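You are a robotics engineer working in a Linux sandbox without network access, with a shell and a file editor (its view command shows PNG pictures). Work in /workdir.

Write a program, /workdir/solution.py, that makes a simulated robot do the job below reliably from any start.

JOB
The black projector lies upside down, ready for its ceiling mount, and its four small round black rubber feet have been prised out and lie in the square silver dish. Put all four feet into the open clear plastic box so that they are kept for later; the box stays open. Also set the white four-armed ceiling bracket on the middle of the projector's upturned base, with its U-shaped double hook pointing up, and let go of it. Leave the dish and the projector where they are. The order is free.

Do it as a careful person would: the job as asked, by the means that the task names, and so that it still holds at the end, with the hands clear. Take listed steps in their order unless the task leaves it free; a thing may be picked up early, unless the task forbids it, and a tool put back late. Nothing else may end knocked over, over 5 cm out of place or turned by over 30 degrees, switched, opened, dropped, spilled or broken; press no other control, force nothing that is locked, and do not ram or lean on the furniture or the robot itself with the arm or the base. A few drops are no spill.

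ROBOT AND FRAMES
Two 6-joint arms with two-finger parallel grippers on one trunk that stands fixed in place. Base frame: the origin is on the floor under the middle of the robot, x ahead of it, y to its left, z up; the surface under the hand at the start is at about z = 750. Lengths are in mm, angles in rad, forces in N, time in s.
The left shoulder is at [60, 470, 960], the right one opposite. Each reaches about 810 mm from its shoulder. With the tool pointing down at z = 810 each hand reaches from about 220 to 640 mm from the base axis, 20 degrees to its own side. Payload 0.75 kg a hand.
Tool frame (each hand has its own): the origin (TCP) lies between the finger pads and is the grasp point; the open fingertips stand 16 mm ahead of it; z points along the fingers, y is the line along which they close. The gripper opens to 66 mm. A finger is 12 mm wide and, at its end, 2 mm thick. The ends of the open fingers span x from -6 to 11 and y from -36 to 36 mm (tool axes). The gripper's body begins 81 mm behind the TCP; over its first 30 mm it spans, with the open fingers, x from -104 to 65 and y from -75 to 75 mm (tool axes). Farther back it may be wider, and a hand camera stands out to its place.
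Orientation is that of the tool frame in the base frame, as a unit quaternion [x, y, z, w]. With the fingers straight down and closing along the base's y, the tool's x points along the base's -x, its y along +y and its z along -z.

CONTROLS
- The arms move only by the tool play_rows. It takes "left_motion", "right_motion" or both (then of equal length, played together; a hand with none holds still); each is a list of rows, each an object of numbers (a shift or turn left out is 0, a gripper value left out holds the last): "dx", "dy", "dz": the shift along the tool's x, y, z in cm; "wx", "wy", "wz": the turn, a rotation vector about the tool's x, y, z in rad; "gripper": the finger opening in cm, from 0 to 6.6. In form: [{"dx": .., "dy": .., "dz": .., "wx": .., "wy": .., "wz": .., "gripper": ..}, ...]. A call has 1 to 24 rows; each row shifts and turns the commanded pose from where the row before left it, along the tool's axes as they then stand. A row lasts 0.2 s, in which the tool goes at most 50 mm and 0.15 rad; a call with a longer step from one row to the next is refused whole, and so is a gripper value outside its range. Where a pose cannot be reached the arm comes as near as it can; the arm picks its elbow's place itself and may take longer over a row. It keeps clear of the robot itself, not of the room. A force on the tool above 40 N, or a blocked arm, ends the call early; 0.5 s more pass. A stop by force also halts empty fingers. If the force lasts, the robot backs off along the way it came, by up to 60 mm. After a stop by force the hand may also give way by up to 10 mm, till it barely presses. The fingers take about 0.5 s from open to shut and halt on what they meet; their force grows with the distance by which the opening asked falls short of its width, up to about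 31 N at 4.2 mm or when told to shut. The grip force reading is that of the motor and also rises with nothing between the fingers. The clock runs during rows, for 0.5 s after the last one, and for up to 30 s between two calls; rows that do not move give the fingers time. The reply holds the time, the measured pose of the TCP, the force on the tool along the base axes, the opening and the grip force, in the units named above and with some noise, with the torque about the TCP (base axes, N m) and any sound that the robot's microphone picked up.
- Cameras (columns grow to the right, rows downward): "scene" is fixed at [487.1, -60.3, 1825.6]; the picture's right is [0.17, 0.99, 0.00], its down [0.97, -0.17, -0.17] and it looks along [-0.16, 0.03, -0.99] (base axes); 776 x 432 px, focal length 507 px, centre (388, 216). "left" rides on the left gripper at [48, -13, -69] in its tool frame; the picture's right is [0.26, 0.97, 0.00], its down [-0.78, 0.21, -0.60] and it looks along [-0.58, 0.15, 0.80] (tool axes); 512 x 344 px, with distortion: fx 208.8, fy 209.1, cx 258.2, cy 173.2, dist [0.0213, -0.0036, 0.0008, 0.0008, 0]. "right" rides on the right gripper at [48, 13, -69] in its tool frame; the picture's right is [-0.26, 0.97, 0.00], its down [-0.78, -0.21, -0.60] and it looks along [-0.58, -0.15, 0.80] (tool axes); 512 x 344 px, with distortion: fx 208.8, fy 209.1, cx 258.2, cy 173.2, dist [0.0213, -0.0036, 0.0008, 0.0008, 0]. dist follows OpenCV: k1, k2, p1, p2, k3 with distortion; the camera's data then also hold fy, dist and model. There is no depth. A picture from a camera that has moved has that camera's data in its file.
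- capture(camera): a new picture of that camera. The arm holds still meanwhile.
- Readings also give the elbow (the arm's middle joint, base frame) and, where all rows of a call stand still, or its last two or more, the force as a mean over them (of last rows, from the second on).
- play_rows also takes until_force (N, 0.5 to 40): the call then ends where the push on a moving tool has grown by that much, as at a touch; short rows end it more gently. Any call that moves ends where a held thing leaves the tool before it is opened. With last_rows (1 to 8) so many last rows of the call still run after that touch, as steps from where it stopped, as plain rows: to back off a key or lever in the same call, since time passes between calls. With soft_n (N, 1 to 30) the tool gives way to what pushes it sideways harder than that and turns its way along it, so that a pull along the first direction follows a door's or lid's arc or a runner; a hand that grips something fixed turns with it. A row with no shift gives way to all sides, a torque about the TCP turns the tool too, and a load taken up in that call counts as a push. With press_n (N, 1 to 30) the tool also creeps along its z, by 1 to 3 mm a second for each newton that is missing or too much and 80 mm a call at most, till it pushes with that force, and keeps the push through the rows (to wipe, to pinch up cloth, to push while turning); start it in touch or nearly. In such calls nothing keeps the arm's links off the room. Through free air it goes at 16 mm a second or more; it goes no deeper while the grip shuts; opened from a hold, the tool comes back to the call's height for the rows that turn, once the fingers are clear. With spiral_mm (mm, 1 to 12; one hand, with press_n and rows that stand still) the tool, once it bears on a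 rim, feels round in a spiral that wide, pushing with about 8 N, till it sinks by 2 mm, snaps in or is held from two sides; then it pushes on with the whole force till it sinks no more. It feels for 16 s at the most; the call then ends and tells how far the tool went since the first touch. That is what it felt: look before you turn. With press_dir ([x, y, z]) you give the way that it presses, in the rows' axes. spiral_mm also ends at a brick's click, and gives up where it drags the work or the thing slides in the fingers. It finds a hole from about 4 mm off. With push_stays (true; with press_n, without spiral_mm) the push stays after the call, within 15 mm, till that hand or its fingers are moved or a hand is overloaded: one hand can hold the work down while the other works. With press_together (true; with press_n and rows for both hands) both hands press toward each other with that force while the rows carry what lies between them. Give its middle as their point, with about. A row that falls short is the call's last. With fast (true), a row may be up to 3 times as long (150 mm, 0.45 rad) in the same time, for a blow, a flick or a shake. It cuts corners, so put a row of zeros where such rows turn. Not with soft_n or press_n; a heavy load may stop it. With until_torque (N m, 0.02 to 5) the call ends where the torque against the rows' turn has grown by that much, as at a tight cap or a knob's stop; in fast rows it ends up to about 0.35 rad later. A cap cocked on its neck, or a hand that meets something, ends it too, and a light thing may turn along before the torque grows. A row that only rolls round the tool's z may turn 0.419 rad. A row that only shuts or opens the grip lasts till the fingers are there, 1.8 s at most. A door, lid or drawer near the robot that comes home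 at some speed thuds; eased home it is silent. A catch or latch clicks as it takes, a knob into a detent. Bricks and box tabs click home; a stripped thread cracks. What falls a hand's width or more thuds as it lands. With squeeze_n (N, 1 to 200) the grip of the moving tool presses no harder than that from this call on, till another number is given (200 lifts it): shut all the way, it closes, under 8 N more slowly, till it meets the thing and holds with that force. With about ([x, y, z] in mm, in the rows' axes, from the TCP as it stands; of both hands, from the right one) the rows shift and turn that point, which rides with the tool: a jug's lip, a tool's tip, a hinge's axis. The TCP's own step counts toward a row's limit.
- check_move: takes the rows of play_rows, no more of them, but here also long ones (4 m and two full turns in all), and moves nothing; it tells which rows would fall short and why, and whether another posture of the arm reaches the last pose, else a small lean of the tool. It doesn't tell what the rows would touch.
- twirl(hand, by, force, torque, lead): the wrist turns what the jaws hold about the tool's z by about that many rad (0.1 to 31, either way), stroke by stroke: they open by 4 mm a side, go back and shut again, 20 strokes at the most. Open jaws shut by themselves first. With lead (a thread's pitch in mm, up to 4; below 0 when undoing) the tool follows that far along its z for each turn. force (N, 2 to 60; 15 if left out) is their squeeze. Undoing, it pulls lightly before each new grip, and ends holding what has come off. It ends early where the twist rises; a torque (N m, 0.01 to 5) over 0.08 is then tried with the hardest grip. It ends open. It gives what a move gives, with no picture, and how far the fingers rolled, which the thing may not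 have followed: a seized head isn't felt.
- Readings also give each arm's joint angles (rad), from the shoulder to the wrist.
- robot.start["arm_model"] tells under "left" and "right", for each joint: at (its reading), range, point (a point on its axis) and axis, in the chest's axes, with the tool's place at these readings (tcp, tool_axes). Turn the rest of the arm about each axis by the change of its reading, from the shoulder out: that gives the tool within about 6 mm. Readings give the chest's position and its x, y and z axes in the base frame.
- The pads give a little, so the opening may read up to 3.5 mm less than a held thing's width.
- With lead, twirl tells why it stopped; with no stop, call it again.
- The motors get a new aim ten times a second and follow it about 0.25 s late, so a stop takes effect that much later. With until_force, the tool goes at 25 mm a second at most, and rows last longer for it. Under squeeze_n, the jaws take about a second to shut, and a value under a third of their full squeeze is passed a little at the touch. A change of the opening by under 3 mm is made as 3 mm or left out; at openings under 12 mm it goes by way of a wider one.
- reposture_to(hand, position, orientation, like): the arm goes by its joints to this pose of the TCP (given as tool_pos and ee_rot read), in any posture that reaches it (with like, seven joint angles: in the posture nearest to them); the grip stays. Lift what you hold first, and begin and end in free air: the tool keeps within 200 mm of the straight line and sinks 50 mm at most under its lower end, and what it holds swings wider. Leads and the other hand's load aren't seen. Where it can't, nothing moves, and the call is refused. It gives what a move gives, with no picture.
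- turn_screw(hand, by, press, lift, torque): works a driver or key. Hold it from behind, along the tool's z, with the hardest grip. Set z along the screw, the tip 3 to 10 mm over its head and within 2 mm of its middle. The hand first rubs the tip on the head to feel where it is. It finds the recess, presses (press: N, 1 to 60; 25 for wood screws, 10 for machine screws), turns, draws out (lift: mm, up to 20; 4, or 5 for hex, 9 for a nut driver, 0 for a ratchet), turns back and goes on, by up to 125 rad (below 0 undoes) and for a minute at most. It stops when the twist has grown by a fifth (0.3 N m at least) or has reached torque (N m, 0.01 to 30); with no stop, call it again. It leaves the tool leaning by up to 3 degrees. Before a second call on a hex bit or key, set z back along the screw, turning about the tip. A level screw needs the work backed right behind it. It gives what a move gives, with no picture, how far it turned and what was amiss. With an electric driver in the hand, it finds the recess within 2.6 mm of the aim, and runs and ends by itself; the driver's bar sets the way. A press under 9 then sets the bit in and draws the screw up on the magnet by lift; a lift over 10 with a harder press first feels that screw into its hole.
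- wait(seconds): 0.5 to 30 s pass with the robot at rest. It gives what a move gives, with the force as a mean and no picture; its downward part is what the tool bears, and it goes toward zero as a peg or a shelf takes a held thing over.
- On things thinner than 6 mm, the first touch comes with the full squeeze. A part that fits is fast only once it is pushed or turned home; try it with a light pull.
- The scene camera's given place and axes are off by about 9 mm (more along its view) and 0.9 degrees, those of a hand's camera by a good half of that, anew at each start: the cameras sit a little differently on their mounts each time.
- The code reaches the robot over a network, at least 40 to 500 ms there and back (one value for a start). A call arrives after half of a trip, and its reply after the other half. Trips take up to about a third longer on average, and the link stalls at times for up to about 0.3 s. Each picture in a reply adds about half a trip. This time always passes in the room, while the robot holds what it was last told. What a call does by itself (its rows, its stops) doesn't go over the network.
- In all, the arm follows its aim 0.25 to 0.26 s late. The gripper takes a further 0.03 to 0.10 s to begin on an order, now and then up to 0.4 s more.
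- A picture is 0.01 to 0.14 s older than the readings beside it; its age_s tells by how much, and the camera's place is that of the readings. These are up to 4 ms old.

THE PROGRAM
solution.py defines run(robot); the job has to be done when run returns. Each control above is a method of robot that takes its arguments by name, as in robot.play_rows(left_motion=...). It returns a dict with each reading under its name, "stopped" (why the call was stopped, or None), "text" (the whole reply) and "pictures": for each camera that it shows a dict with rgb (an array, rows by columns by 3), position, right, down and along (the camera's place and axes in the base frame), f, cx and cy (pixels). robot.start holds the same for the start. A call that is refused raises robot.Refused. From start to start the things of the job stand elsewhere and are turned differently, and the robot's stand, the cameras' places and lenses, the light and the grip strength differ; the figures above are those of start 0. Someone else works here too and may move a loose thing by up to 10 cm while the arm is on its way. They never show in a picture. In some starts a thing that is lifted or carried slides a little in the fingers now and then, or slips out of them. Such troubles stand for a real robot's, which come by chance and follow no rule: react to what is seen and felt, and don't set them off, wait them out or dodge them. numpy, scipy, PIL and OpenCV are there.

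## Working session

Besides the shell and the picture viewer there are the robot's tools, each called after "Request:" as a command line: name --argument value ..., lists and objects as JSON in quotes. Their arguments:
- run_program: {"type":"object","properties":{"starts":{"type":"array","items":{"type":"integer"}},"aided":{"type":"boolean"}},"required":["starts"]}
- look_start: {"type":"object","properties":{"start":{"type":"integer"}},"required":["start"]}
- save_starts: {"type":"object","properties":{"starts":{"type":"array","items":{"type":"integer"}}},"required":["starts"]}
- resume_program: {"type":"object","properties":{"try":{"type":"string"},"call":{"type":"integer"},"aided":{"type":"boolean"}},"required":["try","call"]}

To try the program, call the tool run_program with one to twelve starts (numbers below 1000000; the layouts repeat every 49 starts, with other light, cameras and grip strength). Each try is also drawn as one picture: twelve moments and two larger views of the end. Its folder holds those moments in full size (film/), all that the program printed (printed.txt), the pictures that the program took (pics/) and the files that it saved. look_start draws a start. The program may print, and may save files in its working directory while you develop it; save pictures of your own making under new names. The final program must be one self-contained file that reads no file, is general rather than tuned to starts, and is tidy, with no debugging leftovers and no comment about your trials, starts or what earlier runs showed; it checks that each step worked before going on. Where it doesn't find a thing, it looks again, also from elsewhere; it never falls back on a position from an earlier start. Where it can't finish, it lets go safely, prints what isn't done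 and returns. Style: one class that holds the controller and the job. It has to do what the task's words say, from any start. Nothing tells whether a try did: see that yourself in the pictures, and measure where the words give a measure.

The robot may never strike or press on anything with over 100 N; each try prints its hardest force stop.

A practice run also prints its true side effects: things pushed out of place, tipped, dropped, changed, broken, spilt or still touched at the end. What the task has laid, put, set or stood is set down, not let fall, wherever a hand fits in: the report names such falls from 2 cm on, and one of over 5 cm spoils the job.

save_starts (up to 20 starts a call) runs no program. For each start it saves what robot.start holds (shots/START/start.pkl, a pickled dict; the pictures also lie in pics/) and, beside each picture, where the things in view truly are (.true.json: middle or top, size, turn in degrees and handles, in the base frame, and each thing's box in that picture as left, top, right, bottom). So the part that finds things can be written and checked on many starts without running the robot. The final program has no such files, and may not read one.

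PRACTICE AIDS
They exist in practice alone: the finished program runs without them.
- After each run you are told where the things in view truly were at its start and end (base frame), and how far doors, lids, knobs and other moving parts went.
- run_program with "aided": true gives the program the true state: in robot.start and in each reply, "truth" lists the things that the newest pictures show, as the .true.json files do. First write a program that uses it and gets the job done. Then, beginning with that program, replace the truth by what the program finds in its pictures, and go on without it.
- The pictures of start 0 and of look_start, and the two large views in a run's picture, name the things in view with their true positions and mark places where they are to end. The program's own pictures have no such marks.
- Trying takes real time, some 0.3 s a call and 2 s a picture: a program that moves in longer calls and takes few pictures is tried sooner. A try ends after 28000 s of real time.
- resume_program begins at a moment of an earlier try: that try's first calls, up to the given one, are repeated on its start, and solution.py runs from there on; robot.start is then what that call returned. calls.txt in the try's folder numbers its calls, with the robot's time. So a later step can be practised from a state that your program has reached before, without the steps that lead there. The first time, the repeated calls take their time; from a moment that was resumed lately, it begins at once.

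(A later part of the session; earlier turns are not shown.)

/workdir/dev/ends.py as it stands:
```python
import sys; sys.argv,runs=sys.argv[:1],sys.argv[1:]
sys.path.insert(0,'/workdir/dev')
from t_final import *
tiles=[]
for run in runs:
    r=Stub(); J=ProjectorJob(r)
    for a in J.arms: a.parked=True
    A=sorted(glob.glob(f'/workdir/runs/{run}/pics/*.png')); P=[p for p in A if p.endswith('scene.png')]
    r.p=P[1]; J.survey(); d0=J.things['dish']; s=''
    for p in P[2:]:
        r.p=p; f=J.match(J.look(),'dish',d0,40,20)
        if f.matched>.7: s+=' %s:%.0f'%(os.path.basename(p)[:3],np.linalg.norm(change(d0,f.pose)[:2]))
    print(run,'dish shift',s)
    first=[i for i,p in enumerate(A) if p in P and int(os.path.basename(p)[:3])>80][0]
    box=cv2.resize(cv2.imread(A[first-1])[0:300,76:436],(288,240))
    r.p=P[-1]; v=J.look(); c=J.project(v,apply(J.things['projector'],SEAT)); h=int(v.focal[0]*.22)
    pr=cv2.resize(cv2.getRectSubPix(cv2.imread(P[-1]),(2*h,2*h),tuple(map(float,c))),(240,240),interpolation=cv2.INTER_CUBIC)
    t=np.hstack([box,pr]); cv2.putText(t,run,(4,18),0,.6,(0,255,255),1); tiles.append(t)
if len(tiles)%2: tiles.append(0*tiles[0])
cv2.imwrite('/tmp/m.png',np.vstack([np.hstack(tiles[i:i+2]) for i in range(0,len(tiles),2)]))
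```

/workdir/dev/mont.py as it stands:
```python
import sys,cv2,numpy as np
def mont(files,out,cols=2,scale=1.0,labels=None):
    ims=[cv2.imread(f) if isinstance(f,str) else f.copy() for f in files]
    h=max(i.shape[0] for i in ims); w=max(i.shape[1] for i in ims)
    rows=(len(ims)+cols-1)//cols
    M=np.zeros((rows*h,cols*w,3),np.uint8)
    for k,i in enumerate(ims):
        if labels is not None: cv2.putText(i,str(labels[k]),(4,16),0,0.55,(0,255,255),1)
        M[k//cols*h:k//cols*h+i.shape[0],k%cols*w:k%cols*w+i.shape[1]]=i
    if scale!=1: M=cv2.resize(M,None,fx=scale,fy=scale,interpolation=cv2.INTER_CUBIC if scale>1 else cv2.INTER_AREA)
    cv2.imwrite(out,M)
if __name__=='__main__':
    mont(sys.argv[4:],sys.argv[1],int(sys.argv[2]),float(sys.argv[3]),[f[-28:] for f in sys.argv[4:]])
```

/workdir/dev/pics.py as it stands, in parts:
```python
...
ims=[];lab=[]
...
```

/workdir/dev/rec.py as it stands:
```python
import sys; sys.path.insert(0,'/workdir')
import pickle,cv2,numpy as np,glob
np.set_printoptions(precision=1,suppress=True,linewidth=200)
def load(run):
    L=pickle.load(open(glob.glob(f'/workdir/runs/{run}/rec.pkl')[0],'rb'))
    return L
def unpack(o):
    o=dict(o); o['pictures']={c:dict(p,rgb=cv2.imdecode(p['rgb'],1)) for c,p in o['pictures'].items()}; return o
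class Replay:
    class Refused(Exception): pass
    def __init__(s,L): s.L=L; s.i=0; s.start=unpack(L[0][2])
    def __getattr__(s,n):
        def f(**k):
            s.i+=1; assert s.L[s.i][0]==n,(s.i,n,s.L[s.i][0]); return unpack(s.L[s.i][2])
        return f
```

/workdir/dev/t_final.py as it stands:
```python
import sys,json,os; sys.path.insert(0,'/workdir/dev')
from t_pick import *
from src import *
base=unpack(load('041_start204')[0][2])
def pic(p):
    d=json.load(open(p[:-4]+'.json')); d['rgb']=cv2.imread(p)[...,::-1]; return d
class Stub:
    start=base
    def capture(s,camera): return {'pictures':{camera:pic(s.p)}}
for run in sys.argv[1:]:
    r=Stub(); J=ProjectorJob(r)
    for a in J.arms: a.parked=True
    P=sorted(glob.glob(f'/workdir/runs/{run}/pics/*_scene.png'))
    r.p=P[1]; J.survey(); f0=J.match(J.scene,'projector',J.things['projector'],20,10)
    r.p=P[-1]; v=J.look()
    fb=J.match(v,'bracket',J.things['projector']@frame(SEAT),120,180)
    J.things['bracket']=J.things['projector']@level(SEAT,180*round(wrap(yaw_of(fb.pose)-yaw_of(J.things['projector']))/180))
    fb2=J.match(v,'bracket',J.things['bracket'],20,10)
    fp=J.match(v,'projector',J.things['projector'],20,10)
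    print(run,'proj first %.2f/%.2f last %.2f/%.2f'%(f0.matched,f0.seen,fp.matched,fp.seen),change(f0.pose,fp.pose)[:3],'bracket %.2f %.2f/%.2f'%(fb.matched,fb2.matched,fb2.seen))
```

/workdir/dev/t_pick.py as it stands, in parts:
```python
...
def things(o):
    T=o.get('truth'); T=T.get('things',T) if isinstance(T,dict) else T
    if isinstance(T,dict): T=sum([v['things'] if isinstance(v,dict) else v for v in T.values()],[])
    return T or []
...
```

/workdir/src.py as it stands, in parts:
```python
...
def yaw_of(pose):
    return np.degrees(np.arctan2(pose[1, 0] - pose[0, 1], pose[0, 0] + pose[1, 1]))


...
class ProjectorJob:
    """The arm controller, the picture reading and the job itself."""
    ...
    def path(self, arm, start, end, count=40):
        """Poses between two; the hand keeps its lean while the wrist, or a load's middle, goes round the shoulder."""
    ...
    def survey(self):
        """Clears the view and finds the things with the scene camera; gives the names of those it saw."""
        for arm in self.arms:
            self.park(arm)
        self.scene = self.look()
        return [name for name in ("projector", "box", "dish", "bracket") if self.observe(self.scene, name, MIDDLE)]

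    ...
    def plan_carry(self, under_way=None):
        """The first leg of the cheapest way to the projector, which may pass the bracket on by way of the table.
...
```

```bash
cd /workdir && OMP_NUM_THREADS=1 python dev/ends.py $(ls runs | grep ^045); ls shots | wc -l; ls shots | tr '\n' ' '
```

```text
045_start39 dish shift  143:4 147:4 202:4 204:4 216:4
045_start40 dish shift  145:2 149:2 186:2 188:2 199:2
045_start41 dish shift  145:2 176:2 180:2 196:2 208:2 226:2 228:2 237:2 251:2
045_start42 dish shift  135:2 139:2 176:2 178:2 185:2
045_start43 dish shift  136:8 140:8 183:8 185:8 194:8
045_start44 dish shift  135:2
045_start45 dish shift  145:4 150:4 190:4 192:4 200:4
045_start46 dish shift  145:3 151:3 192:3 194:3 203:3
045_start47 dish shift  148:3 152:3 193:3 195:3 205:3
045_start48 dish shift  138:4 142:4 182:4 184:4 191:4
35
0 1 10 11 12 13 14 15 16 17 18 19 2 20 21 22 23 24 25 26 27 28 29 3 30 31 32 33 34 4 5 6 7 8 9 
```

View /tmp/m.png

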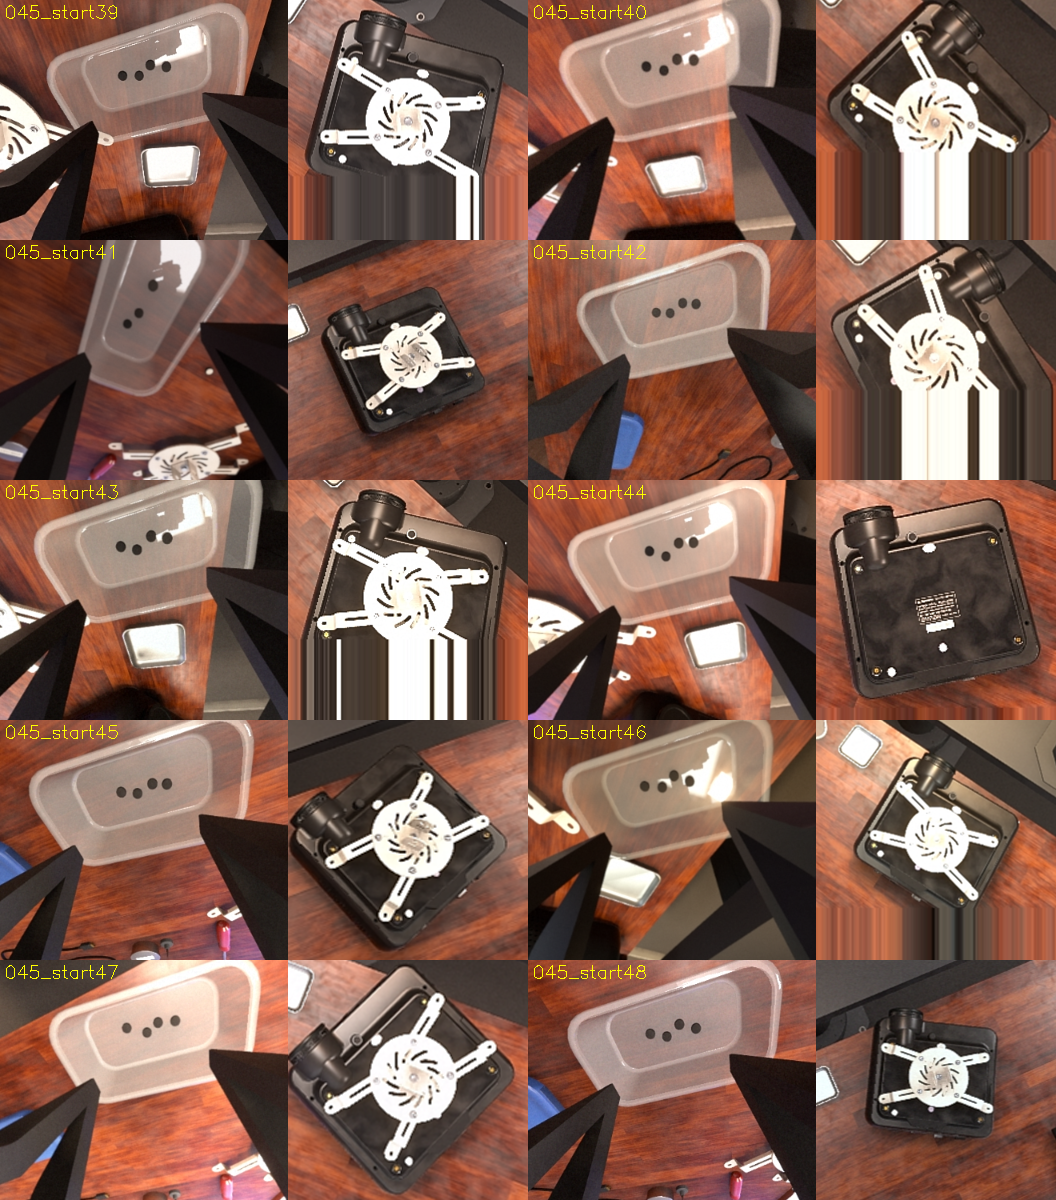

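```bash
cd /workdir && cat dev/t_final.py; cat dev/t_plan5.py; cat dev/ed.py
```

```text
import sys,json,os; sys.path.insert(0,'/workdir/dev')
from t_pick import *
from src import *
base=unpack(load('041_start204')[0][2])
def pic(p):
    d=json.load(open(p[:-4]+'.json')); d['rgb']=cv2.imread(p)[...,::-1]; return d
class Stub:
    start=base
    def capture(s,camera): return {'pictures':{camera:pic(s.p)}}
for run in sys.argv[1:]:
    r=Stub(); J=ProjectorJob(r)
    for a in J.arms: a.parked=True
    P=sorted(glob.glob(f'/workdir/runs/{run}/pics/*_scene.png'))
    r.p=P[1]; J.survey(); f0=J.match(J.scene,'projector',J.things['projector'],20,10)
    r.p=P[-1]; v=J.look()
    fb=J.match(v,'bracket',J.things['projector']@frame(SEAT),120,180)
    J.things['bracket']=J.things['projector']@level(SEAT,180*round(wrap(yaw_of(fb.pose)-yaw_of(J.things['projector']))/180))
    fb2=J.match(v,'bracket',J.things['bracket'],20,10)
    fp=J.match(v,'projector',J.things['projector'],20,10)
    print(run,'proj first %.2f/%.2f last %.2f/%.2f'%(f0.matched,f0.seen,fp.matched,fp.seen),change(f0.pose,fp.pose)[:3],'bracket %.2f %.2f/%.2f'%(fb.matched,fb2.matched,fb2.seen))
import sys,time; sys.path.insert(0,'/workdir/dev'); sys.path.insert(0,'/workdir')
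from t_plan4 import *
def real(s):
    st,T=geo.start(s); J=ProjectorJob(Fake(st))
    for n,m in N.items(): t=T[m][0]; J.things[n]=level((*t['centre'][:2],750),t['yaw']+44.2*(n=='bracket'))
    d=J.things['dish'][:3,3]
    J.bare_wood=lambda g:(np.uint8((g[...,0]<d[0]+380)&~((g[...,0]>d[0]+300)&(abs(g[...,1]-d[1]+240)<12))),d[0]-100)
    return J,d
for s in range(int(sys.argv[2]),int(sys.argv[3])):
    J,d=(real if sys.argv[1]=='r' else layout)(s); o=[]; J.holds_bracket=lambda a:True
    for k in range(4):
        leg=J.plan_carry()
        if leg is None: o.append('NONE'); break
        sl=np.linalg.norm((leg.slid-J.things['bracket'])[:3,3]); g=np.array([leg.slid@leg.hold,leg.goal@leg.hold]); J.things['bracket']=B=leg.goal
        z=963 if B[2,3]>800 else 880
        P=J.path(leg.arm,*[raised(p,z-p[2,3]) for p in g]); Q=J.inverse(leg.arm,P); T=J.lever(leg.arm,P)
        o.append('c%.0f %s%d%s T%d/%d/%d b%.2f'%(leg.cost,leg.arm.name[0],np.degrees(np.arccos(-leg.hold[2,2]))+.5,' S%d'%sl if sl else '',T[0],T.max(),T[-1],Q[:,4].min())+('' if B[2,3]>800 else ' (%d,%d,%d) d%d'%(*B[:2,3],yaw_of(B),J.outside('dish',apply(B,J.models['bracket'].edges[J.models['bracket'].edges[:,2]<10,:3])).min())))
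        if J.bracket_seated(): break
    print(s,' | '.join(o),flush=True)
import re
class Ed:
    def __init__(s,p='/workdir/src.py'): s.p=p; s.t=open(p).read()
    def sub(s,a,b):
        assert s.t.count(a)==1,(s.t.count(a),a); s.t=s.t.replace(a,b)
    def method(s,name,new):
        m=re.search(r'^(    @staticmethod\n)?    def %s\(.*?(?=^    def |^    @|^    # ---|^\ndef )'%name,s.t,re.S|re.M); assert m,name
        s.t=s.t[:m.start()]+(new.strip('\n')+'\n\n' if new else '')+s.t[m.end():]
    def save(s): compile(s.t,'x','exec'); open(s.p,'w').write(s.t)
```

```bash
cd /workdir && cat dev/pics.py dev/t_feet.py; ls runs/045_start41/pics | grep png | tr '\n' ' '; cat > dev/sheet.py <<'E'
import sys,cv2,numpy as np,glob
run=sys.argv[1]; ims=[]
for n in sys.argv[2:]:
    p=glob.glob(f'/workdir/runs/{run}/pics/{int(n):03d}_*.png')[0]
    im=cv2.resize(cv2.imread(p),(512,344)); cv2.putText(im,n,(4,16),0,.6,(0,255,255),1); ims.append(im)
while len(ims)%3: ims.append(0*ims[0])
cv2.imwrite('/tmp/m.png',np.vstack([np.hstack(ims[i:i+3]) for i in range(0,len(ims),3)]))
E
python dev/sheet.py 045_start41 31 136 138 147 149 152 154 156 158
```

```text
import sys; sys.path.insert(0,'/workdir/dev')
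from rec import *
from mont import mont
ims=[];lab=[]
crop=sys.argv[1]=='c'
for spec in sys.argv[2:]:
    run,idx=spec.split(':'); L=load(run)
    for i in map(int,idx.split(',')):
        while L[i][0]!="capture": i+=1
        f,k,o=L[i]; im=np.ascontiguousarray(unpack(o)['pictures'][k['camera']]['rgb'][...,::-1])
        ims.append(np.ascontiguousarray(im[10:250,120:400]) if crop else im); lab.append('%s:%d'%(run,i))
mont(ims,'/tmp/m.png',3,1.5 if crop else 0.9,lab)
import sys; sys.path.insert(0,'/workdir/dev')
from t_pick import *
L=load(sys.argv[1]); last=None
for i,(f,k,o) in enumerate(L):
    if int(sys.argv[2])<=i<=int(sys.argv[3]):
        s=' '.join('%s(%d %d %d|%s)'%(t['name'][-3],*t['centre'],t.get('tilt')) for t in things(o) if t['name'] in('food box','rubber foot','screw dish'))
        if s!=last: print(i,f[:4],o.get('right_tool_pos'),o.get('right_grip_width'),s,(o.get('stopped') or '')[:20])
        last=s
000_left.png 000_right.png 000_scene.png 006_scene.png 010_right.png 013_right.png 015_right.png 031_right.png 039_right.png 041_right.png 057_right.png 059_right.png 070_right.png 072_right.png 088_right.png 091_right.png 100_right.png 103_right.png 105_right.png 107_right.png 122_right.png 124_right.png 133_right.png 136_right.png 138_right.png 140_right.png 143_right.png 145_scene.png 147_right.png 149_right.png 152_right.png 154_right.png 156_right.png 158_right.png 161_right.png 163_right.png 165_right.png 167_right.png 170_right.png 172_right.png 174_right.png 176_scene.png 178_right.png 180_scene.png 190_scene.png 196_scene.png 208_scene.png 211_left.png 216_scene.png 226_scene.png 228_scene.png 237_scene.png 240_right.png 242_right.png 244_right.png 246_right.png 249_right.png 251_scene.png 253_right.png 255_right.png 257_right.png 259_right.png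 261_right.png 263_right.png 266_right.png 268_right.png 270_right.png 272_right.png 274_right.png 276_right.png 278_right.png 
```

View /tmp/m.png

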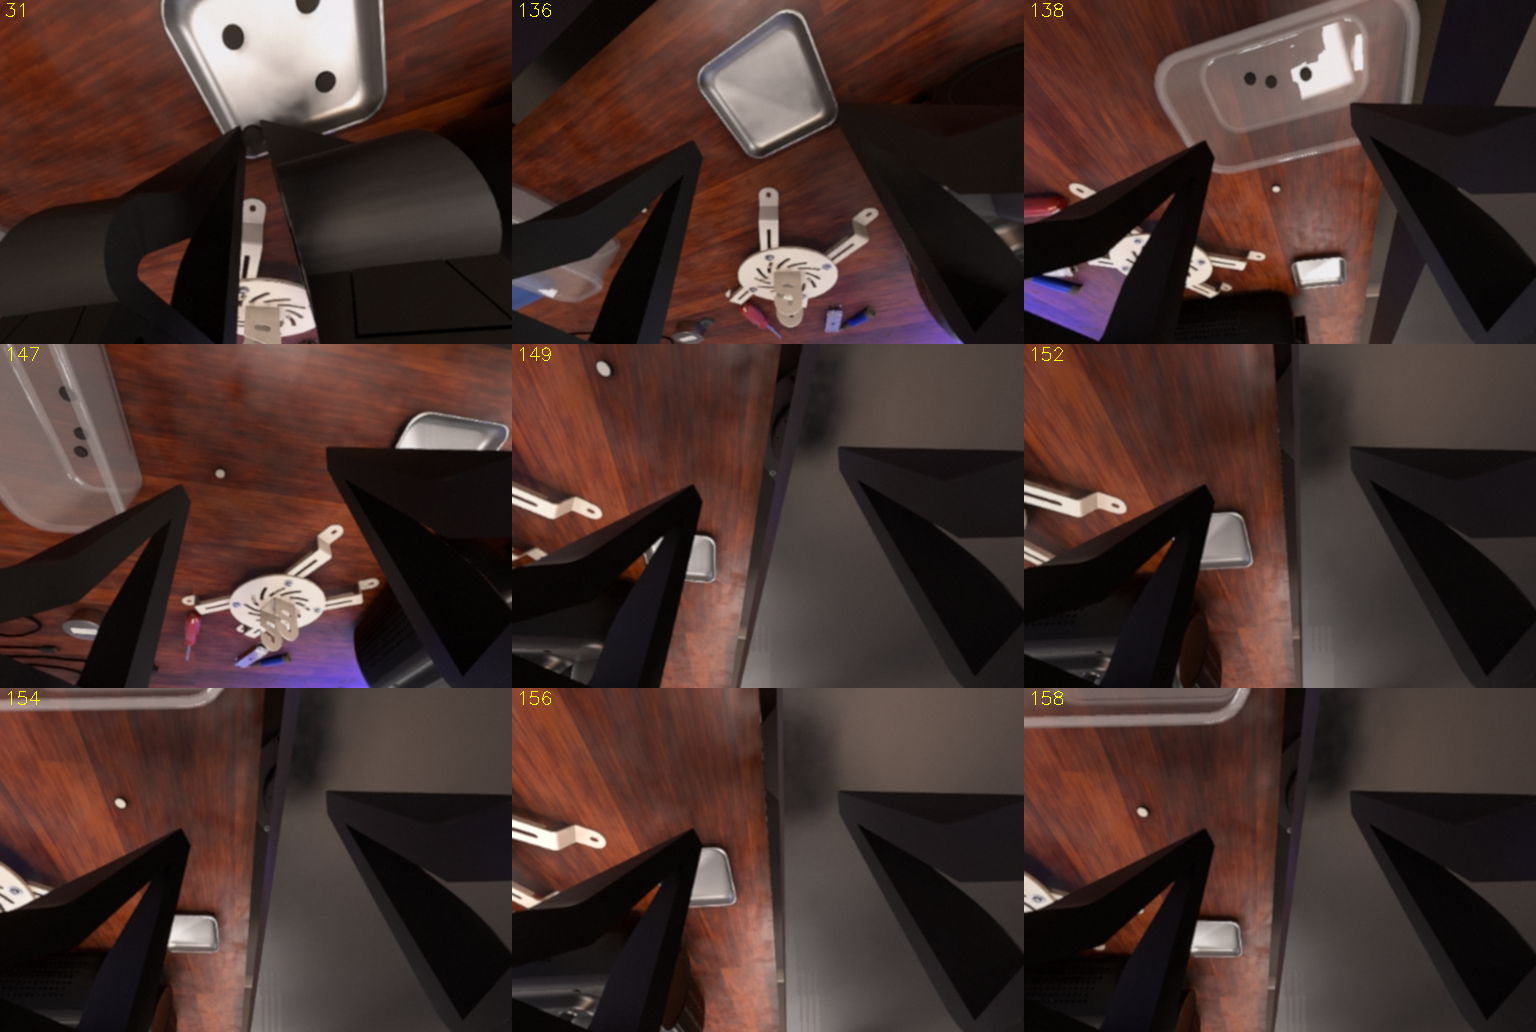

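```bash
cd /workdir && sed -n 469,570p src.py; cat runs/045_start41/pics/147_right.json; cat dev/h_drop.py; cat dev/t_drop.py; cat dev/t_false.py
```

```text
    def project(view, points):
        local = (points - view.pose[:3, 3]) @ view.pose[:3, :3]
        x, y = (local[..., axis] / np.maximum(local[..., 2], 1.0) for axis in (0, 1))
        k1, k2, p1, p2 = view.dist[:4]
        r = np.minimum(x * x + y * y, 4)
        gain = 1 + k1 * r + k2 * r * r + np.clip(2 * p1 * y + 2 * p2 * x, -0.1, 0.1)
        return np.stack([x * gain + p2 * r, y * gain + p1 * r], -1) * view.focal + view.centre

    @staticmethod
    def sample(image, pixels, mode="nearest"):
        return map_coordinates(image, [pixels[..., 1], pixels[..., 0]], np.float32, order=1, mode=mode)

    @staticmethod
    def cast(view, points, height):
        """Where the camera's rays through the points meet a level plane."""
        eye = view.pose[:3, 3]
        return eye + (points - eye) * (height - eye[2]) / (points - eye)[..., 2:]

    @staticmethod
    def ground(centre, half, step):
        x, y = step * np.mgrid[-half:half + 1, -half:half + 1]
        return np.stack([x, y, 0 * x], -1) + centre

    def overhead(self, view, image, ground):
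        """The image laid onto a level grid of points, and where it is seen."""
        pixels = self.project(view, ground)
        return self.sample(image, pixels), self.sample(view.clear, pixels, "constant") > 0.99

    def edges_in(self, view, pose, points, tangents):
        """The pixels of edge points, and the outward direction at each."""
        pixels = self.project(view, apply(pose, points))
        return pixels, unit(self.project(view, apply(pose, points + 0.2 * tangents)) - pixels)[:, ::-1] * [-1, 1]

    def fit_edges(self, view, image, points, tangents, pose, spread, bloom=0.0):
        """Moves edges, bright inside, onto those of the image, as far as the covariance `spread` lets them."""
        def moved(by):
            return pose @ frame(by[:3], by[3:])

        shift, stiffness = np.zeros(6), np.linalg.inv(spread)
        for window in (10, 7, 5, 3, 2, 2) if view.arm else (4, 3, 2, 2):
            pixels, across = self.edges_in(view, moved(shift), points, tangents)
            offsets = np.arange(-window, window + 0.01, 0.2)
            line = pixels[:, None] + offsets[:, None] * across[:, None]
            clear = self.sample(view.clear, line, "constant") > 0.99
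            drop = (self.sample(image, line - across[:, None]) - self.sample(image, line + across[:, None])) * clear
            found = pixels + across * offsets[(drop * (1 - 0.4 * (offsets / window) ** 2)).argmax(1), None]
            seen = clear[:, len(offsets) // 2]
            strong = seen & (drop.max(1) > 7)
            for _ in range(3):
                now, *near = (self.project(view, apply(moved(shift + 1e-4 * e), points)) for e in np.eye(7, 6, -1))
                miss = ((found - now) * across).sum(1) - bloom
                slope = ((near - now) * across).sum(-1) * 1e4
                weighted = slope * strong / (miss ** 2 + (window / 3) ** 2) / 4
                shift += np.linalg.solve(weighted @ slope.T + stiffness, weighted @ miss - stiffness @ shift)
        fall = [self.sample(image, found - 1.5 * e) - self.sample(image, found + 1.5 * e) for e in np.eye(2)]
        matched = strong & (np.abs(miss) < 1.3) & ((unit(np.stack(fall, 1)) * across).sum(1) > 0.9)
        return SimpleNamespace(pose=moved(shift), seen=seen.mean(), matched=matched.mean(),
                               noise=np.linalg.inv(weighted @ slope.T + 1e-3 * stiffness))

    def find_mount(self, view):
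        """Finds how the camera sits on the hand from the open fingers, which stay dark while the background changes."""
        arm, points, tangents = view.arm, [], []
        image = arm.brightest = np.maximum(arm.brightest, view.light)
        outline = (((-0.63, 0), (-0.358, 0.097, -1), np.linspace(2, 45, 16), 1),
                   ((9.57, 0), (-0.358, 0.097, -1), np.linspace(25, 45, 6), 1),
                   ((9.46, 1), (0.19, 0.462, -1), np.linspace(14, 45, 12), -1),
                   ((9.53, 0), (0.358, 0, -1), (1, 2, 3), -1),
                   ((TIP[0], 0), (1, 0, 0), np.linspace(-3.5, 3.5, 10), -1))
        for side in (-1, 1):
            for (x, y), way, stops, sense in outline:
                way = np.multiply(way, [1, side, 1])
                points += [[x, side * (self.opening(arm) / 2 + y), TIP[2]] + stop * way for stop in stops]
                tangents += [side * sense * way] * len(stops)
        view.pose = arm.given_mount
        eye = view.pose[:3, 3]
        points, tangents = np.array(points), np.array(tangents)
        across = self.edges_in(view, frame(), points, tangents)[1]
        shifts = np.mgrid[-15:16, -15:16, -30:31:1.5].reshape(3, -1).T @ view.pose[:3, :3].T
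        pixels = self.project(view, points + shifts[:, None])
        rise = self.sample(image, pixels + 2.5 * across) - self.sample(image, pixels - 2.5 * across)
        start = frame(eye + shifts[np.clip(rise, -10, 25).sum(1).argmax()])
        fit = self.fit_edges(view, -image, points - eye, tangents, start, np.diag([4.0] * 3 + [0.005] * 3) ** 2)
        if fit.matched > max(arm.mount_share, 0.65):
            arm.mount, arm.mount_share = frame(eye) @ np.linalg.inv(fit.pose) @ arm.given_mount, fit.matched

    def hide_fingers(self, view):
        view.pose = view.arm.mount
        inner = self.opening(view.arm) / 2
        cuts = [[(x, inner + y, TIP[2] - back) for x in (-0.7 - 0.36 * back, 9.6 + 0.2 * back) for y in (0, thick)]
                for back, thick in ((0, 2), (15, 8), (30, 15), (45, 23), (55, 45), (65, 60), (75, 60))]
        for side in (-1, 1):
            for near, far in zip(cuts, cuts[1:]):
                corners = self.project(view, np.multiply(near + far, [1, side, 1]))
                cv2.fillConvexPoly(view.clear, cv2.convexHull(np.int32(corners.round())), 0)
        view.clear = cv2.erode(view.clear, np.ones((7, 7)))

    def hide_arms(self, view):
        for arm in self.arms:
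            if not arm.parked:
                links = [self.reading[arm.name + "_elbow"], *apply(self.tool(arm), [(0, 0, -HAND), (0, 0, -80)])]
                cv2.polylines(view.clear, [np.int32(self.project(view, np.array(links)))], False, 0, 56)

{"position": [221.9, -171.0, 945.8], "right": [-0.1712, 0.9853, -0.0054], "down": [0.7732, 0.1378, 0.619], "along": [0.6106, 0.1018, -0.7853], "f": 208.8, "cx": 258.2, "cy": 173.2, "fy": 209.1, "dist": [0.0213, -0.0036, 0.0008, 0.0008, 0], "model": "radial", "age_s": 0.037}def _hook(J):
    put=J.put_foot; rng=np.random.default_rng(int(abs(J.reading['pictures']['scene']['position'][0])*10)); n=[0]
    def put2(arm):
        n[0]+=1
        if n[0] in (1,2,3,4,6):
            t=J.tool(arm); s=[0.1,0.45,1.0,rng.uniform(0.2,0.8),0,rng.uniform(0,1)][n[0]-1]
            g=frame((J.things['box']-t)[:3,3]*[s,s,0]+[0,0,55])@t@frame(TIP,(rng.uniform(-.3,.3),rng.uniform(0,.5),0))@frame(-TIP)
            J.move(arm,raised(t,55),g); J.grip(arm,10.5); J.grip(arm,0)
        return put(arm)
    J.put_foot=put2
    def mb(): return True
    J.move_bracket=mb
import sys; sys.path.insert(0,'/workdir/dev')
from t_pick import *
for run in sys.argv[1:]:
    L=load(run); seen=[]; ev=[]
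    for i,(f,k,o) in enumerate(L):
        for t in things(o):
            if 'rubber' in t['name'] and all(np.linalg.norm(np.subtract(t['centre'],c))>5 for c in seen): seen.append(t['centre']); ev.append((i,'F%s/%d'%(np.int32(t['centre']).tolist(),t['tilt'])))
    for l in open(f'/workdir/runs/{run}/trace.txt'):
        m=re.match(r'\s*(\d+) +(pick_foot|put_foot)(.*)',l)
        if m: ev.append((int(m[1]),m[2][:4]+m[3][2:60]))
    print(run,'; '.join('%d %s'%e for e in sorted(ev) if e[0]>7))
import sys; sys.path.insert(0,'/workdir/dev')
from t_det import *
from mont import mont
ims=[];lab=[]
for J,d in views(sys.argv[2] if len(sys.argv)>2 else '*'):
    v=d['view']
    if not v.arm and sys.argv[1]!='false': continue
    res=J.feet_in(v,d['c'],d['r']); T=true_feet(J,d)
    if sys.argv[1]=='false': P=[p for p in res if not any(np.linalg.norm((p-t)[:2])<10 for t in T)]
    else: P=[t for t in T if np.abs((t-d['c'])[:2]).max()<d['r']-8 and t[2]<765 and not any(np.linalg.norm((p-t)[:2])<10 for p in res) and J.sample(v.clear,J.project(v,J.outline(18,18,9,frame(t))[:,:3]),'constant').min()>.99]
    for p in P:
        im=cv2.imdecode(v.png,1)[...,::-1].copy(); u=J.project(v,(p+[0,0,2.5])[None])[0]
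        ims.append(cv2.resize(cv2.getRectSubPix(im,(50,50),tuple(map(float,u))),None,fx=3,fy=3)); lab.append('%s:%d'%(d['run'][1:].replace('_start','s'),d['i']))
print(len(ims))
if ims: mont(ims[-40:],'/tmp/m.png',8,1,lab[-40:])
```

```bash
cd /workdir && cat dev/rec.py dev/suffix.py; head -30 dev/t_pick.py; python - <<'E'
import cv2,numpy as np
R='runs/045_start41/pics/'
ims=[]
for n,(x,y) in {'138_right':(252,189),'147_right':(220,129),'149_right':(91,25),'154_right':(120,115),'158_right':(118,124)}.items():
    im=cv2.imread(R+n+'.png'); ims.append(cv2.resize(im[y-20:y+20,x-20:x+20],None,fx=6,fy=6,interpolation=cv2.INTER_NEAREST))
top=np.hstack(ims)
s=cv2.imread(R+'145_scene.png')[170:350,230:530]
cv2.imwrite('/tmp/m.png',np.vstack([top,cv2.resize(s,None,fx=4,fy=4,interpolation=cv2.INTER_CUBIC)]))
E
```

```text
import sys; sys.path.insert(0,'/workdir')
import pickle,cv2,numpy as np,glob
np.set_printoptions(precision=1,suppress=True,linewidth=200)
def load(run):
    L=pickle.load(open(glob.glob(f'/workdir/runs/{run}/rec.pkl')[0],'rb'))
    return L
def unpack(o):
    o=dict(o); o['pictures']={c:dict(p,rgb=cv2.imdecode(p['rgb'],1)) for c,p in o['pictures'].items()}; return o
class Replay:
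    class Refused(Exception): pass
    def __init__(s,L): s.L=L; s.i=0; s.start=unpack(L[0][2])
    def __getattr__(s,n):
        def f(**k):
            s.i+=1; assert s.L[s.i][0]==n,(s.i,n,s.L[s.i][0]); return unpack(s.L[s.i][2])
        return f


# ---------------------------------------------------------------- development recorder
import pickle as _pk, time as _time, traceback as _tb
class _Rec:
    def __init__(s, r): s.r=r; s.start=r.start; s.Refused=r.Refused; s.log=[('start',{},s._pack(r.start))]
    def _pack(s,o):
        o=dict(o); o['pictures']={c:dict(p,rgb=cv2.imencode('.png',np.asarray(p['rgb'],np.uint8))[1]) for c,p in (o.get('pictures') or {}).items()}; return o
    def __getattr__(s,n):
        def f(**k):
            o=getattr(s.r,n)(**k); s.log.append((n,k,s._pack(o))); return o
        return f
def _fmt(v):
    if isinstance(v,np.ndarray) and v.shape==(4,4):
        d=v@DOWN if v[2,2]<0 else v
        return '<%.1f %.1f %.1f y%.1f t%.1f>'%(*v[:3,3],yaw_of(d),np.degrees(np.arccos(min(1,d[2,2]))))
    if isinstance(v,np.ndarray): return str(np.round(v,1).tolist()) if v.size<8 else 'arr%s'%(v.shape,)
    if isinstance(v,SimpleNamespace):
        return v.name[0].upper() if hasattr(v,'name') else 'fit(%s %.2f/%.2f)'%(_fmt(v.pose),v.matched,v.seen) if hasattr(v,'matched') else 'leg(%s hold%s slid%s goal%s)'%(_fmt(v.arm),_fmt(v.hold),_fmt(v.slid),_fmt(v.goal)) if hasattr(v,'slid') else 'view'+'RLS'[v.index]
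    if isinstance(v,(list,tuple)): return '('+', '.join(map(_fmt,v))+')'
    if isinstance(v,float): return '%.1f'%v
    return str(v)
def _trace(job,rec,out):
    depth=[0]
    def wrapm(n):
        f=getattr(job,n)
        def g(*a,**k):
            i=len(out); out.append('%s unfinished'%n); depth[0]+=1; c=len(rec.log)
            try: r=f(*a,**k)
            except InterruptedError as ex:
                out[i]='%3d %s%s%s CUT %s'%(c,' '*(depth[0]-1),n,_fmt(a),str(ex)[:60]); raise
            finally: depth[0]-=1
            x=''
            if n=='move':
                e=job.tool(a[0]); x=' err %s rot %.1f lag %s g %.1f'%(_fmt(apply(e,TIP)-apply(a[-1],TIP)),np.degrees(np.linalg.norm(change(e,a[-1])[3:])),np.round(a[0].extra_lag[int(job.holds_bracket(a[0]))]*1000).astype(int).tolist(),job.opening(a[0])); a=(a[0],a[-1]); k={}
            if n=='learn': x=' now %s errs %s'%(_fmt(job.things[a[1]]),_fmt(job.errors[a[0].index]*(57.3 if a[0].arm else np.array([1,1,1,57.3,57.3,57.3])))); a=a[:2]
            out[i]='%3d %s%s%s -> %s%s'%(c,' '*depth[0],n,_fmt(a+tuple(k.values())),_fmt(r),x); return r
        g.__name__=n; setattr(job,n,g)
    for n in 'move settle touch_down grip match learn survey inspect feet_in pick_foot put_foot count_feet stow_foot move_bracket plan_carry take_bracket carry_bracket carry_over bracket_seated lower sync free_hand let_go find pinch peel'.split():
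        if hasattr(job,n): wrapm(n)
def run(robot):
    rec=_Rec(robot); job=ProjectorJob(rec); out=[]; _trace(job,rec,out); t=_time.process_time()
    try: _hook(job); job.run()
    except Exception: out.append(_tb.format_exc()); print(out[-1][-600:])
    finally:
        open('trace.txt','w').write('\n'.join(out)+'\n'); _pk.dump(rec.log,open('rec.pkl','wb'))
        print('calls',len(rec.log),'seated',job.seated,'cpu',round(_time.process_time()-t),'feet',job.feet_in_box)
def _hook(job): pass
import sys,re; sys.path.insert(0,'/workdir/dev')
from rec import *
def things(o):
    T=o.get('truth'); T=T.get('things',T) if isinstance(T,dict) else T
    if isinstance(T,dict): T=sum([v['things'] if isinstance(v,dict) else v for v in T.values()],[])
    return T or []
if __name__=='__main__':
  for run in sys.argv[1:]:
    L=load(run); D={}
    for i,(f,k,o) in enumerate(L):
        d=[t['centre'] for t in things(o) if 'dish' in t['name']]
        D[i]=np.array(d[0]) if d else D.get(i-1,np.zeros(3))
    inside=False; out=''
    for l in open(f'/workdir/runs/{run}/trace.txt'):
        m=re.match(r'\s*(\d+) ( *)(\w+)',l)
        if not m: continue
        c,dep,n=int(m[1]),len(m[2]),m[3]
        if n=='pick_foot': inside=dep; out+='\n%d %s:'%(c,l.split('->')[-1].strip()); continue
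        if inside is False: continue
        if dep<=inside: inside=False; continue
        dd=D[c]-D[c-1] if c in D else np.zeros(3); s=' D(%d,%d,%d)'%tuple(dd) if dd.any() else ''
        if n=='move':
            z=float(re.search(r'<\S+ \S+ (\S+) y\S+ t(\S+)>',l)[1]); e=re.search(r'err (\[.*?\])',l); e=eval(e[1]) if e else [0,0,0]
            if out.endswith(':'): out+=' t'+re.search(r' t(\S+)>',l)[1]
            out+=' %.1f>%.1f%s'%(z-770.3,z+e[2]-770.3,s)
        if n=='grip': out+=' G%s%s'%(l.split('->')[-1].strip(),s)
    print(run,out)
```

View /tmp/m.png

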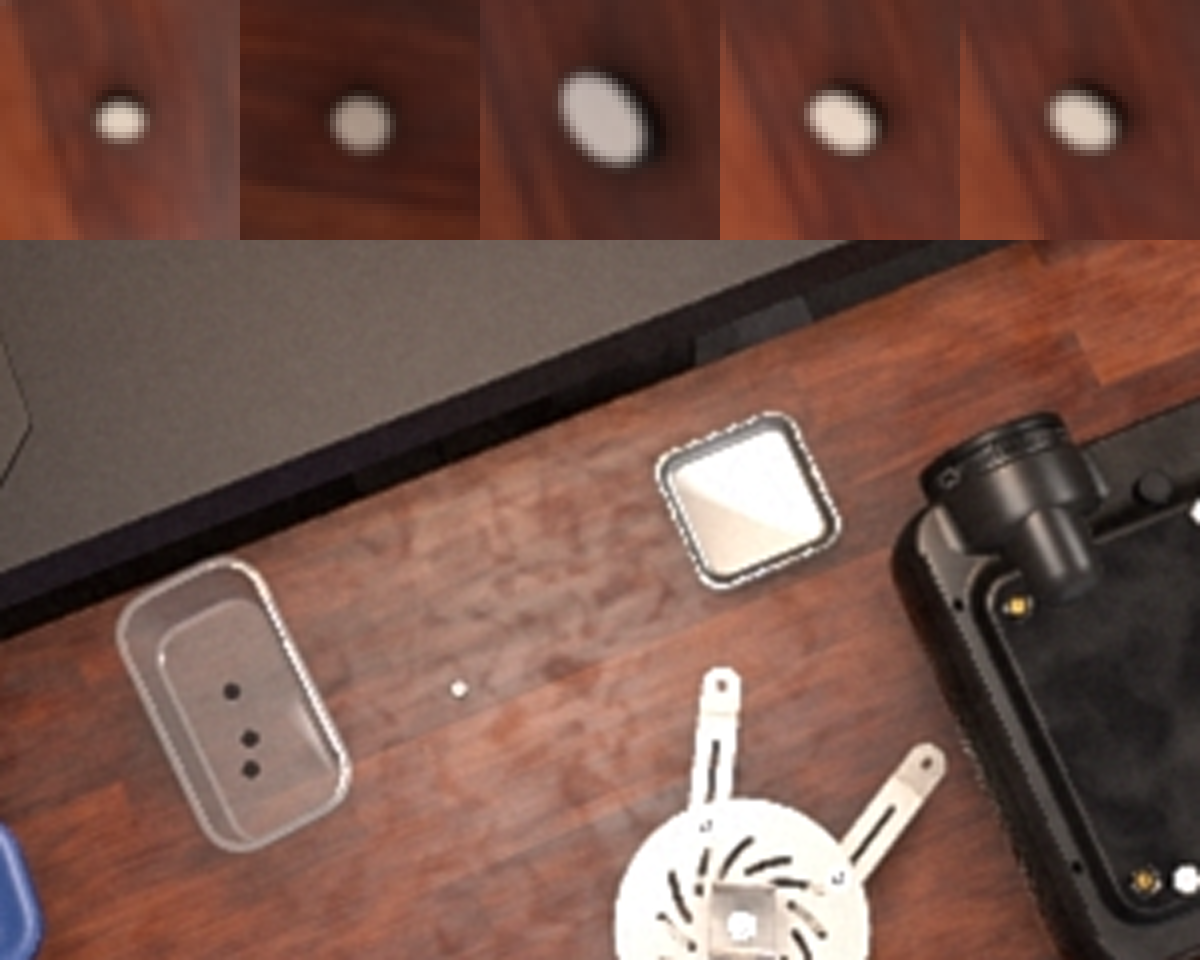

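```bash
cd /workdir && cat dev/t_det.py dev/mkviews.py; ls dev/*.pkl /tmp/*.pkl views* 2>/dev/null | head; nproc
```

```text
import sys,os; sys.path.insert(0,'/workdir/dev')
from rec import *
import src
from src import *
def views(pat='*'):
    for p in sorted(glob.glob(f'/tmp/views/{pat}.pkl')):
        for d in pickle.load(open(p,'rb')):
            v=d['view']; red,green,blue=cv2.split(cv2.GaussianBlur(np.float32(cv2.imdecode(v.png,1)),(0,0),0.6))
            v.light=np.maximum(red,blue); v.green=green; v.redness=(red-green)/(red+20)
            J=ProjectorJob.__new__(ProjectorJob); J.things=d['things']; d['run']=os.path.basename(p)[:-4]; yield J,d
            del v.light,v.green,v.redness
def true_feet(J,d):
    offs=[(np.array(t['centre']),J.things[n][:3,3]) for t in d['all'] for n,key in (('dish','dish'),('box','food box')) if key in t['name']]
    out=[]
    for t in d['truth']:
        c=np.array(t['centre'],float)
        if offs: a,b=min(offs,key=lambda o:np.linalg.norm(o[0]-c)); c=c+(b-a)*[1,1,0]
        out.append(c)
    return out
if __name__=='__main__':
    from collections import defaultdict
    S=defaultdict(list)
    for J,d in views(sys.argv[1] if len(sys.argv)>1 else '*'):
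        v=d['view']; res=J.feet_in(v,d['c'],d['r']); T=true_feet(J,d)
        wh=lambda p:('hand' if v.arm else 'scene')+' '+('dish' if J.within('dish',p) else 'box' if J.in_box(p) else 'table')
        tag='%s:%d'%(d['run'].replace('_start','s'),d['i'])
        for p in res: S[wh(p),'ok' if any(np.linalg.norm((p-t)[:2])<14 for t in T) else 'FALSE'].append(tag)
        for t in T:
            if np.abs((t-d['c'])[:2]).max()<d['r']-8 and t[2]<765 and not any(np.linalg.norm((p-t)[:2])<14 for p in res):
                ring=J.outline(18,18,9,frame(t))[:,:3]
                if J.sample(v.clear,J.project(v,ring),'constant').min()>.99: S[wh(t),'MISS'].append(tag)
    for k in sorted(S): print(k,len(S[k]),' '.join(S[k][:14]) if k[1]!='ok' else '')
# replays runs with their own program and stores every feet_in call
import sys,copy,os; sys.path.insert(0,'/workdir/dev')
from t_pick import *
os.makedirs('/tmp/views',exist_ok=True)
for run in sys.argv[2:]:
    L=load(run); g={}
    exec(open(sys.argv[1]).read() if sys.argv[1]!='own' else open(f'/workdir/runs/{run}/solution.py').read(),g)
    R=Replay(L); J=g['ProjectorJob'](R); out=[]; fi=J.feet_in
    def f(view,c,r):
        res=fi(view,c,r); v=copy.copy(view); v.arm=bool(view.arm) or None
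        for k in ('light','green','pale','redness'):
            if hasattr(v,k): delattr(v,k)
        out.append(dict(i=view.i,view=v,c=np.array(c),r=r,things=copy.deepcopy(J.things),res=res,truth=[t for t in things(L[view.i][2]) if 'rubber' in t['name']],all=things(L[view.i][2]))); return res
    lk=J.look
    def look(arm=None):
        v=lk(arm); v.i=R.i; v.png=L[R.i][2]['pictures'][L[R.i][1]['camera']]['rgb']; return v
    J.look=look
    J.feet_in=f; g.get('_hook',lambda j:0)(J)
    try: J.run()
    except (AssertionError,IndexError) as e: print('diverged',e)
    pickle.dump(out,open(f'/tmp/views/{run}.pkl','wb')); print(run,len(out))
/tmp/J63.pkl
/tmp/cams.pkl
/tmp/d1.pkl
/tmp/d2.pkl
/tmp/f1.pkl
/tmp/f2.pkl
/tmp/fric.pkl
/tmp/hand.pkl
/tmp/r1.pkl
/tmp/r2.pkl
2
```

```bash
cd /workdir && ls /tmp/views | tr '\n' ' '; du -sh /tmp/views; time OMP_NUM_THREADS=1 python dev/t_det.py
```

```text
018_start19.pkl 018_start27.pkl 018_start31.pkl 022_start11.pkl 022_start13.pkl 022_start17.pkl 022_start20.pkl 022_start4.pkl 022_start9.pkl 023_start53.pkl 024_start55.pkl 024_start74.pkl 024_start82.pkl 027_start55.pkl 027_start59.pkl 027_start82.pkl 028_start55.pkl 028_start61.pkl 028_start72.pkl 029_start61.pkl 029_start72.pkl 030_start61.pkl 342M	/tmp/views
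('hand box', 'MISS') 29 024s55:113 024s55:127 024s55:149 024s55:163 024s55:163 024s55:179 024s55:217 024s55:241 024s55:277 024s55:311 024s55:325 024s55:349 024s55:351 024s55:371
('hand box', 'ok') 462 
('hand dish', 'MISS') 70 028s61:156 028s61:235 028s72:32 028s72:54 028s72:76 028s72:98 028s72:110 028s72:114 028s72:126 028s72:130 028s72:142 028s72:146 028s72:158 028s72:160
('hand dish', 'ok') 856 
('hand table', 'FALSE') 1 028s55:59
('hand table', 'MISS') 5 027s59:104 027s59:134 027s59:140 027s59:163 027s59:169
('hand table', 'ok') 14 
('scene box', 'MISS') 7 027s59:132 027s59:161 027s82:84 027s82:114 027s82:114 027s82:140 027s82:140
('scene box', 'ok') 81 
('scene dish', 'FALSE') 4 027s59:102 028s55:140 028s55:154 028s55:174
('scene dish', 'MISS') 16 024s55:103 024s55:141 024s55:175 024s55:207 024s55:231 024s55:269 024s55:305 024s55:339 024s55:365 024s55:399 027s55:120 027s55:164 028s55:140 028s55:231
('scene dish', 'ok') 45 
('scene table', 'FALSE') 7 027s59:132 028s72:186 028s72:202 028s72:218 028s72:244 029s72:108 029s72:221
('scene table', 'MISS') 3 027s59:102 027s59:132 027s59:161
('scene table', 'ok') 5 
real	2m52.389s
user	2m43.925s
sys	0m7.577s
```

```bash
cd /workdir && cat > dev/t_44.py <<'E'
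import sys; sys.argv,runs=sys.argv[:1],sys.argv[1:]
sys.path.insert(0,'/workdir/dev')
from t_final import *
def job(run,k=-1):
    r=Stub(); J=ProjectorJob(r)
    for a in J.arms: a.parked=True
    P=sorted(glob.glob(f'/workdir/runs/{run}/pics/*_scene.png'))
    r.p=P[1]; s0=J.survey(); r.p=P[k]; s1=J.survey()
    return J,s0,s1
if __name__=='__main__':
  for run in runs:
    J,s0,s1=job(run)
    print(s0,s1,{n:(p[:3,3],round(yaw_of(p))) for n,p in J.things.items()})
    print(J.plan_carry())
E
python dev/t_44.py 045_start44
```

```text
['projector', 'box', 'dish', 'bracket'] ['projector', 'box', 'dish', 'bracket'] {'projector': (array([522.4, 177.2, 750. ]), -55), 'box': (array([ 369.6, -265.6,  750. ]), -1), 'dish': (array([ 341.3, -105.8,  750. ]), 1), 'bracket': (array([ 572.6, -204.7,  750. ]), -45)}
None
```

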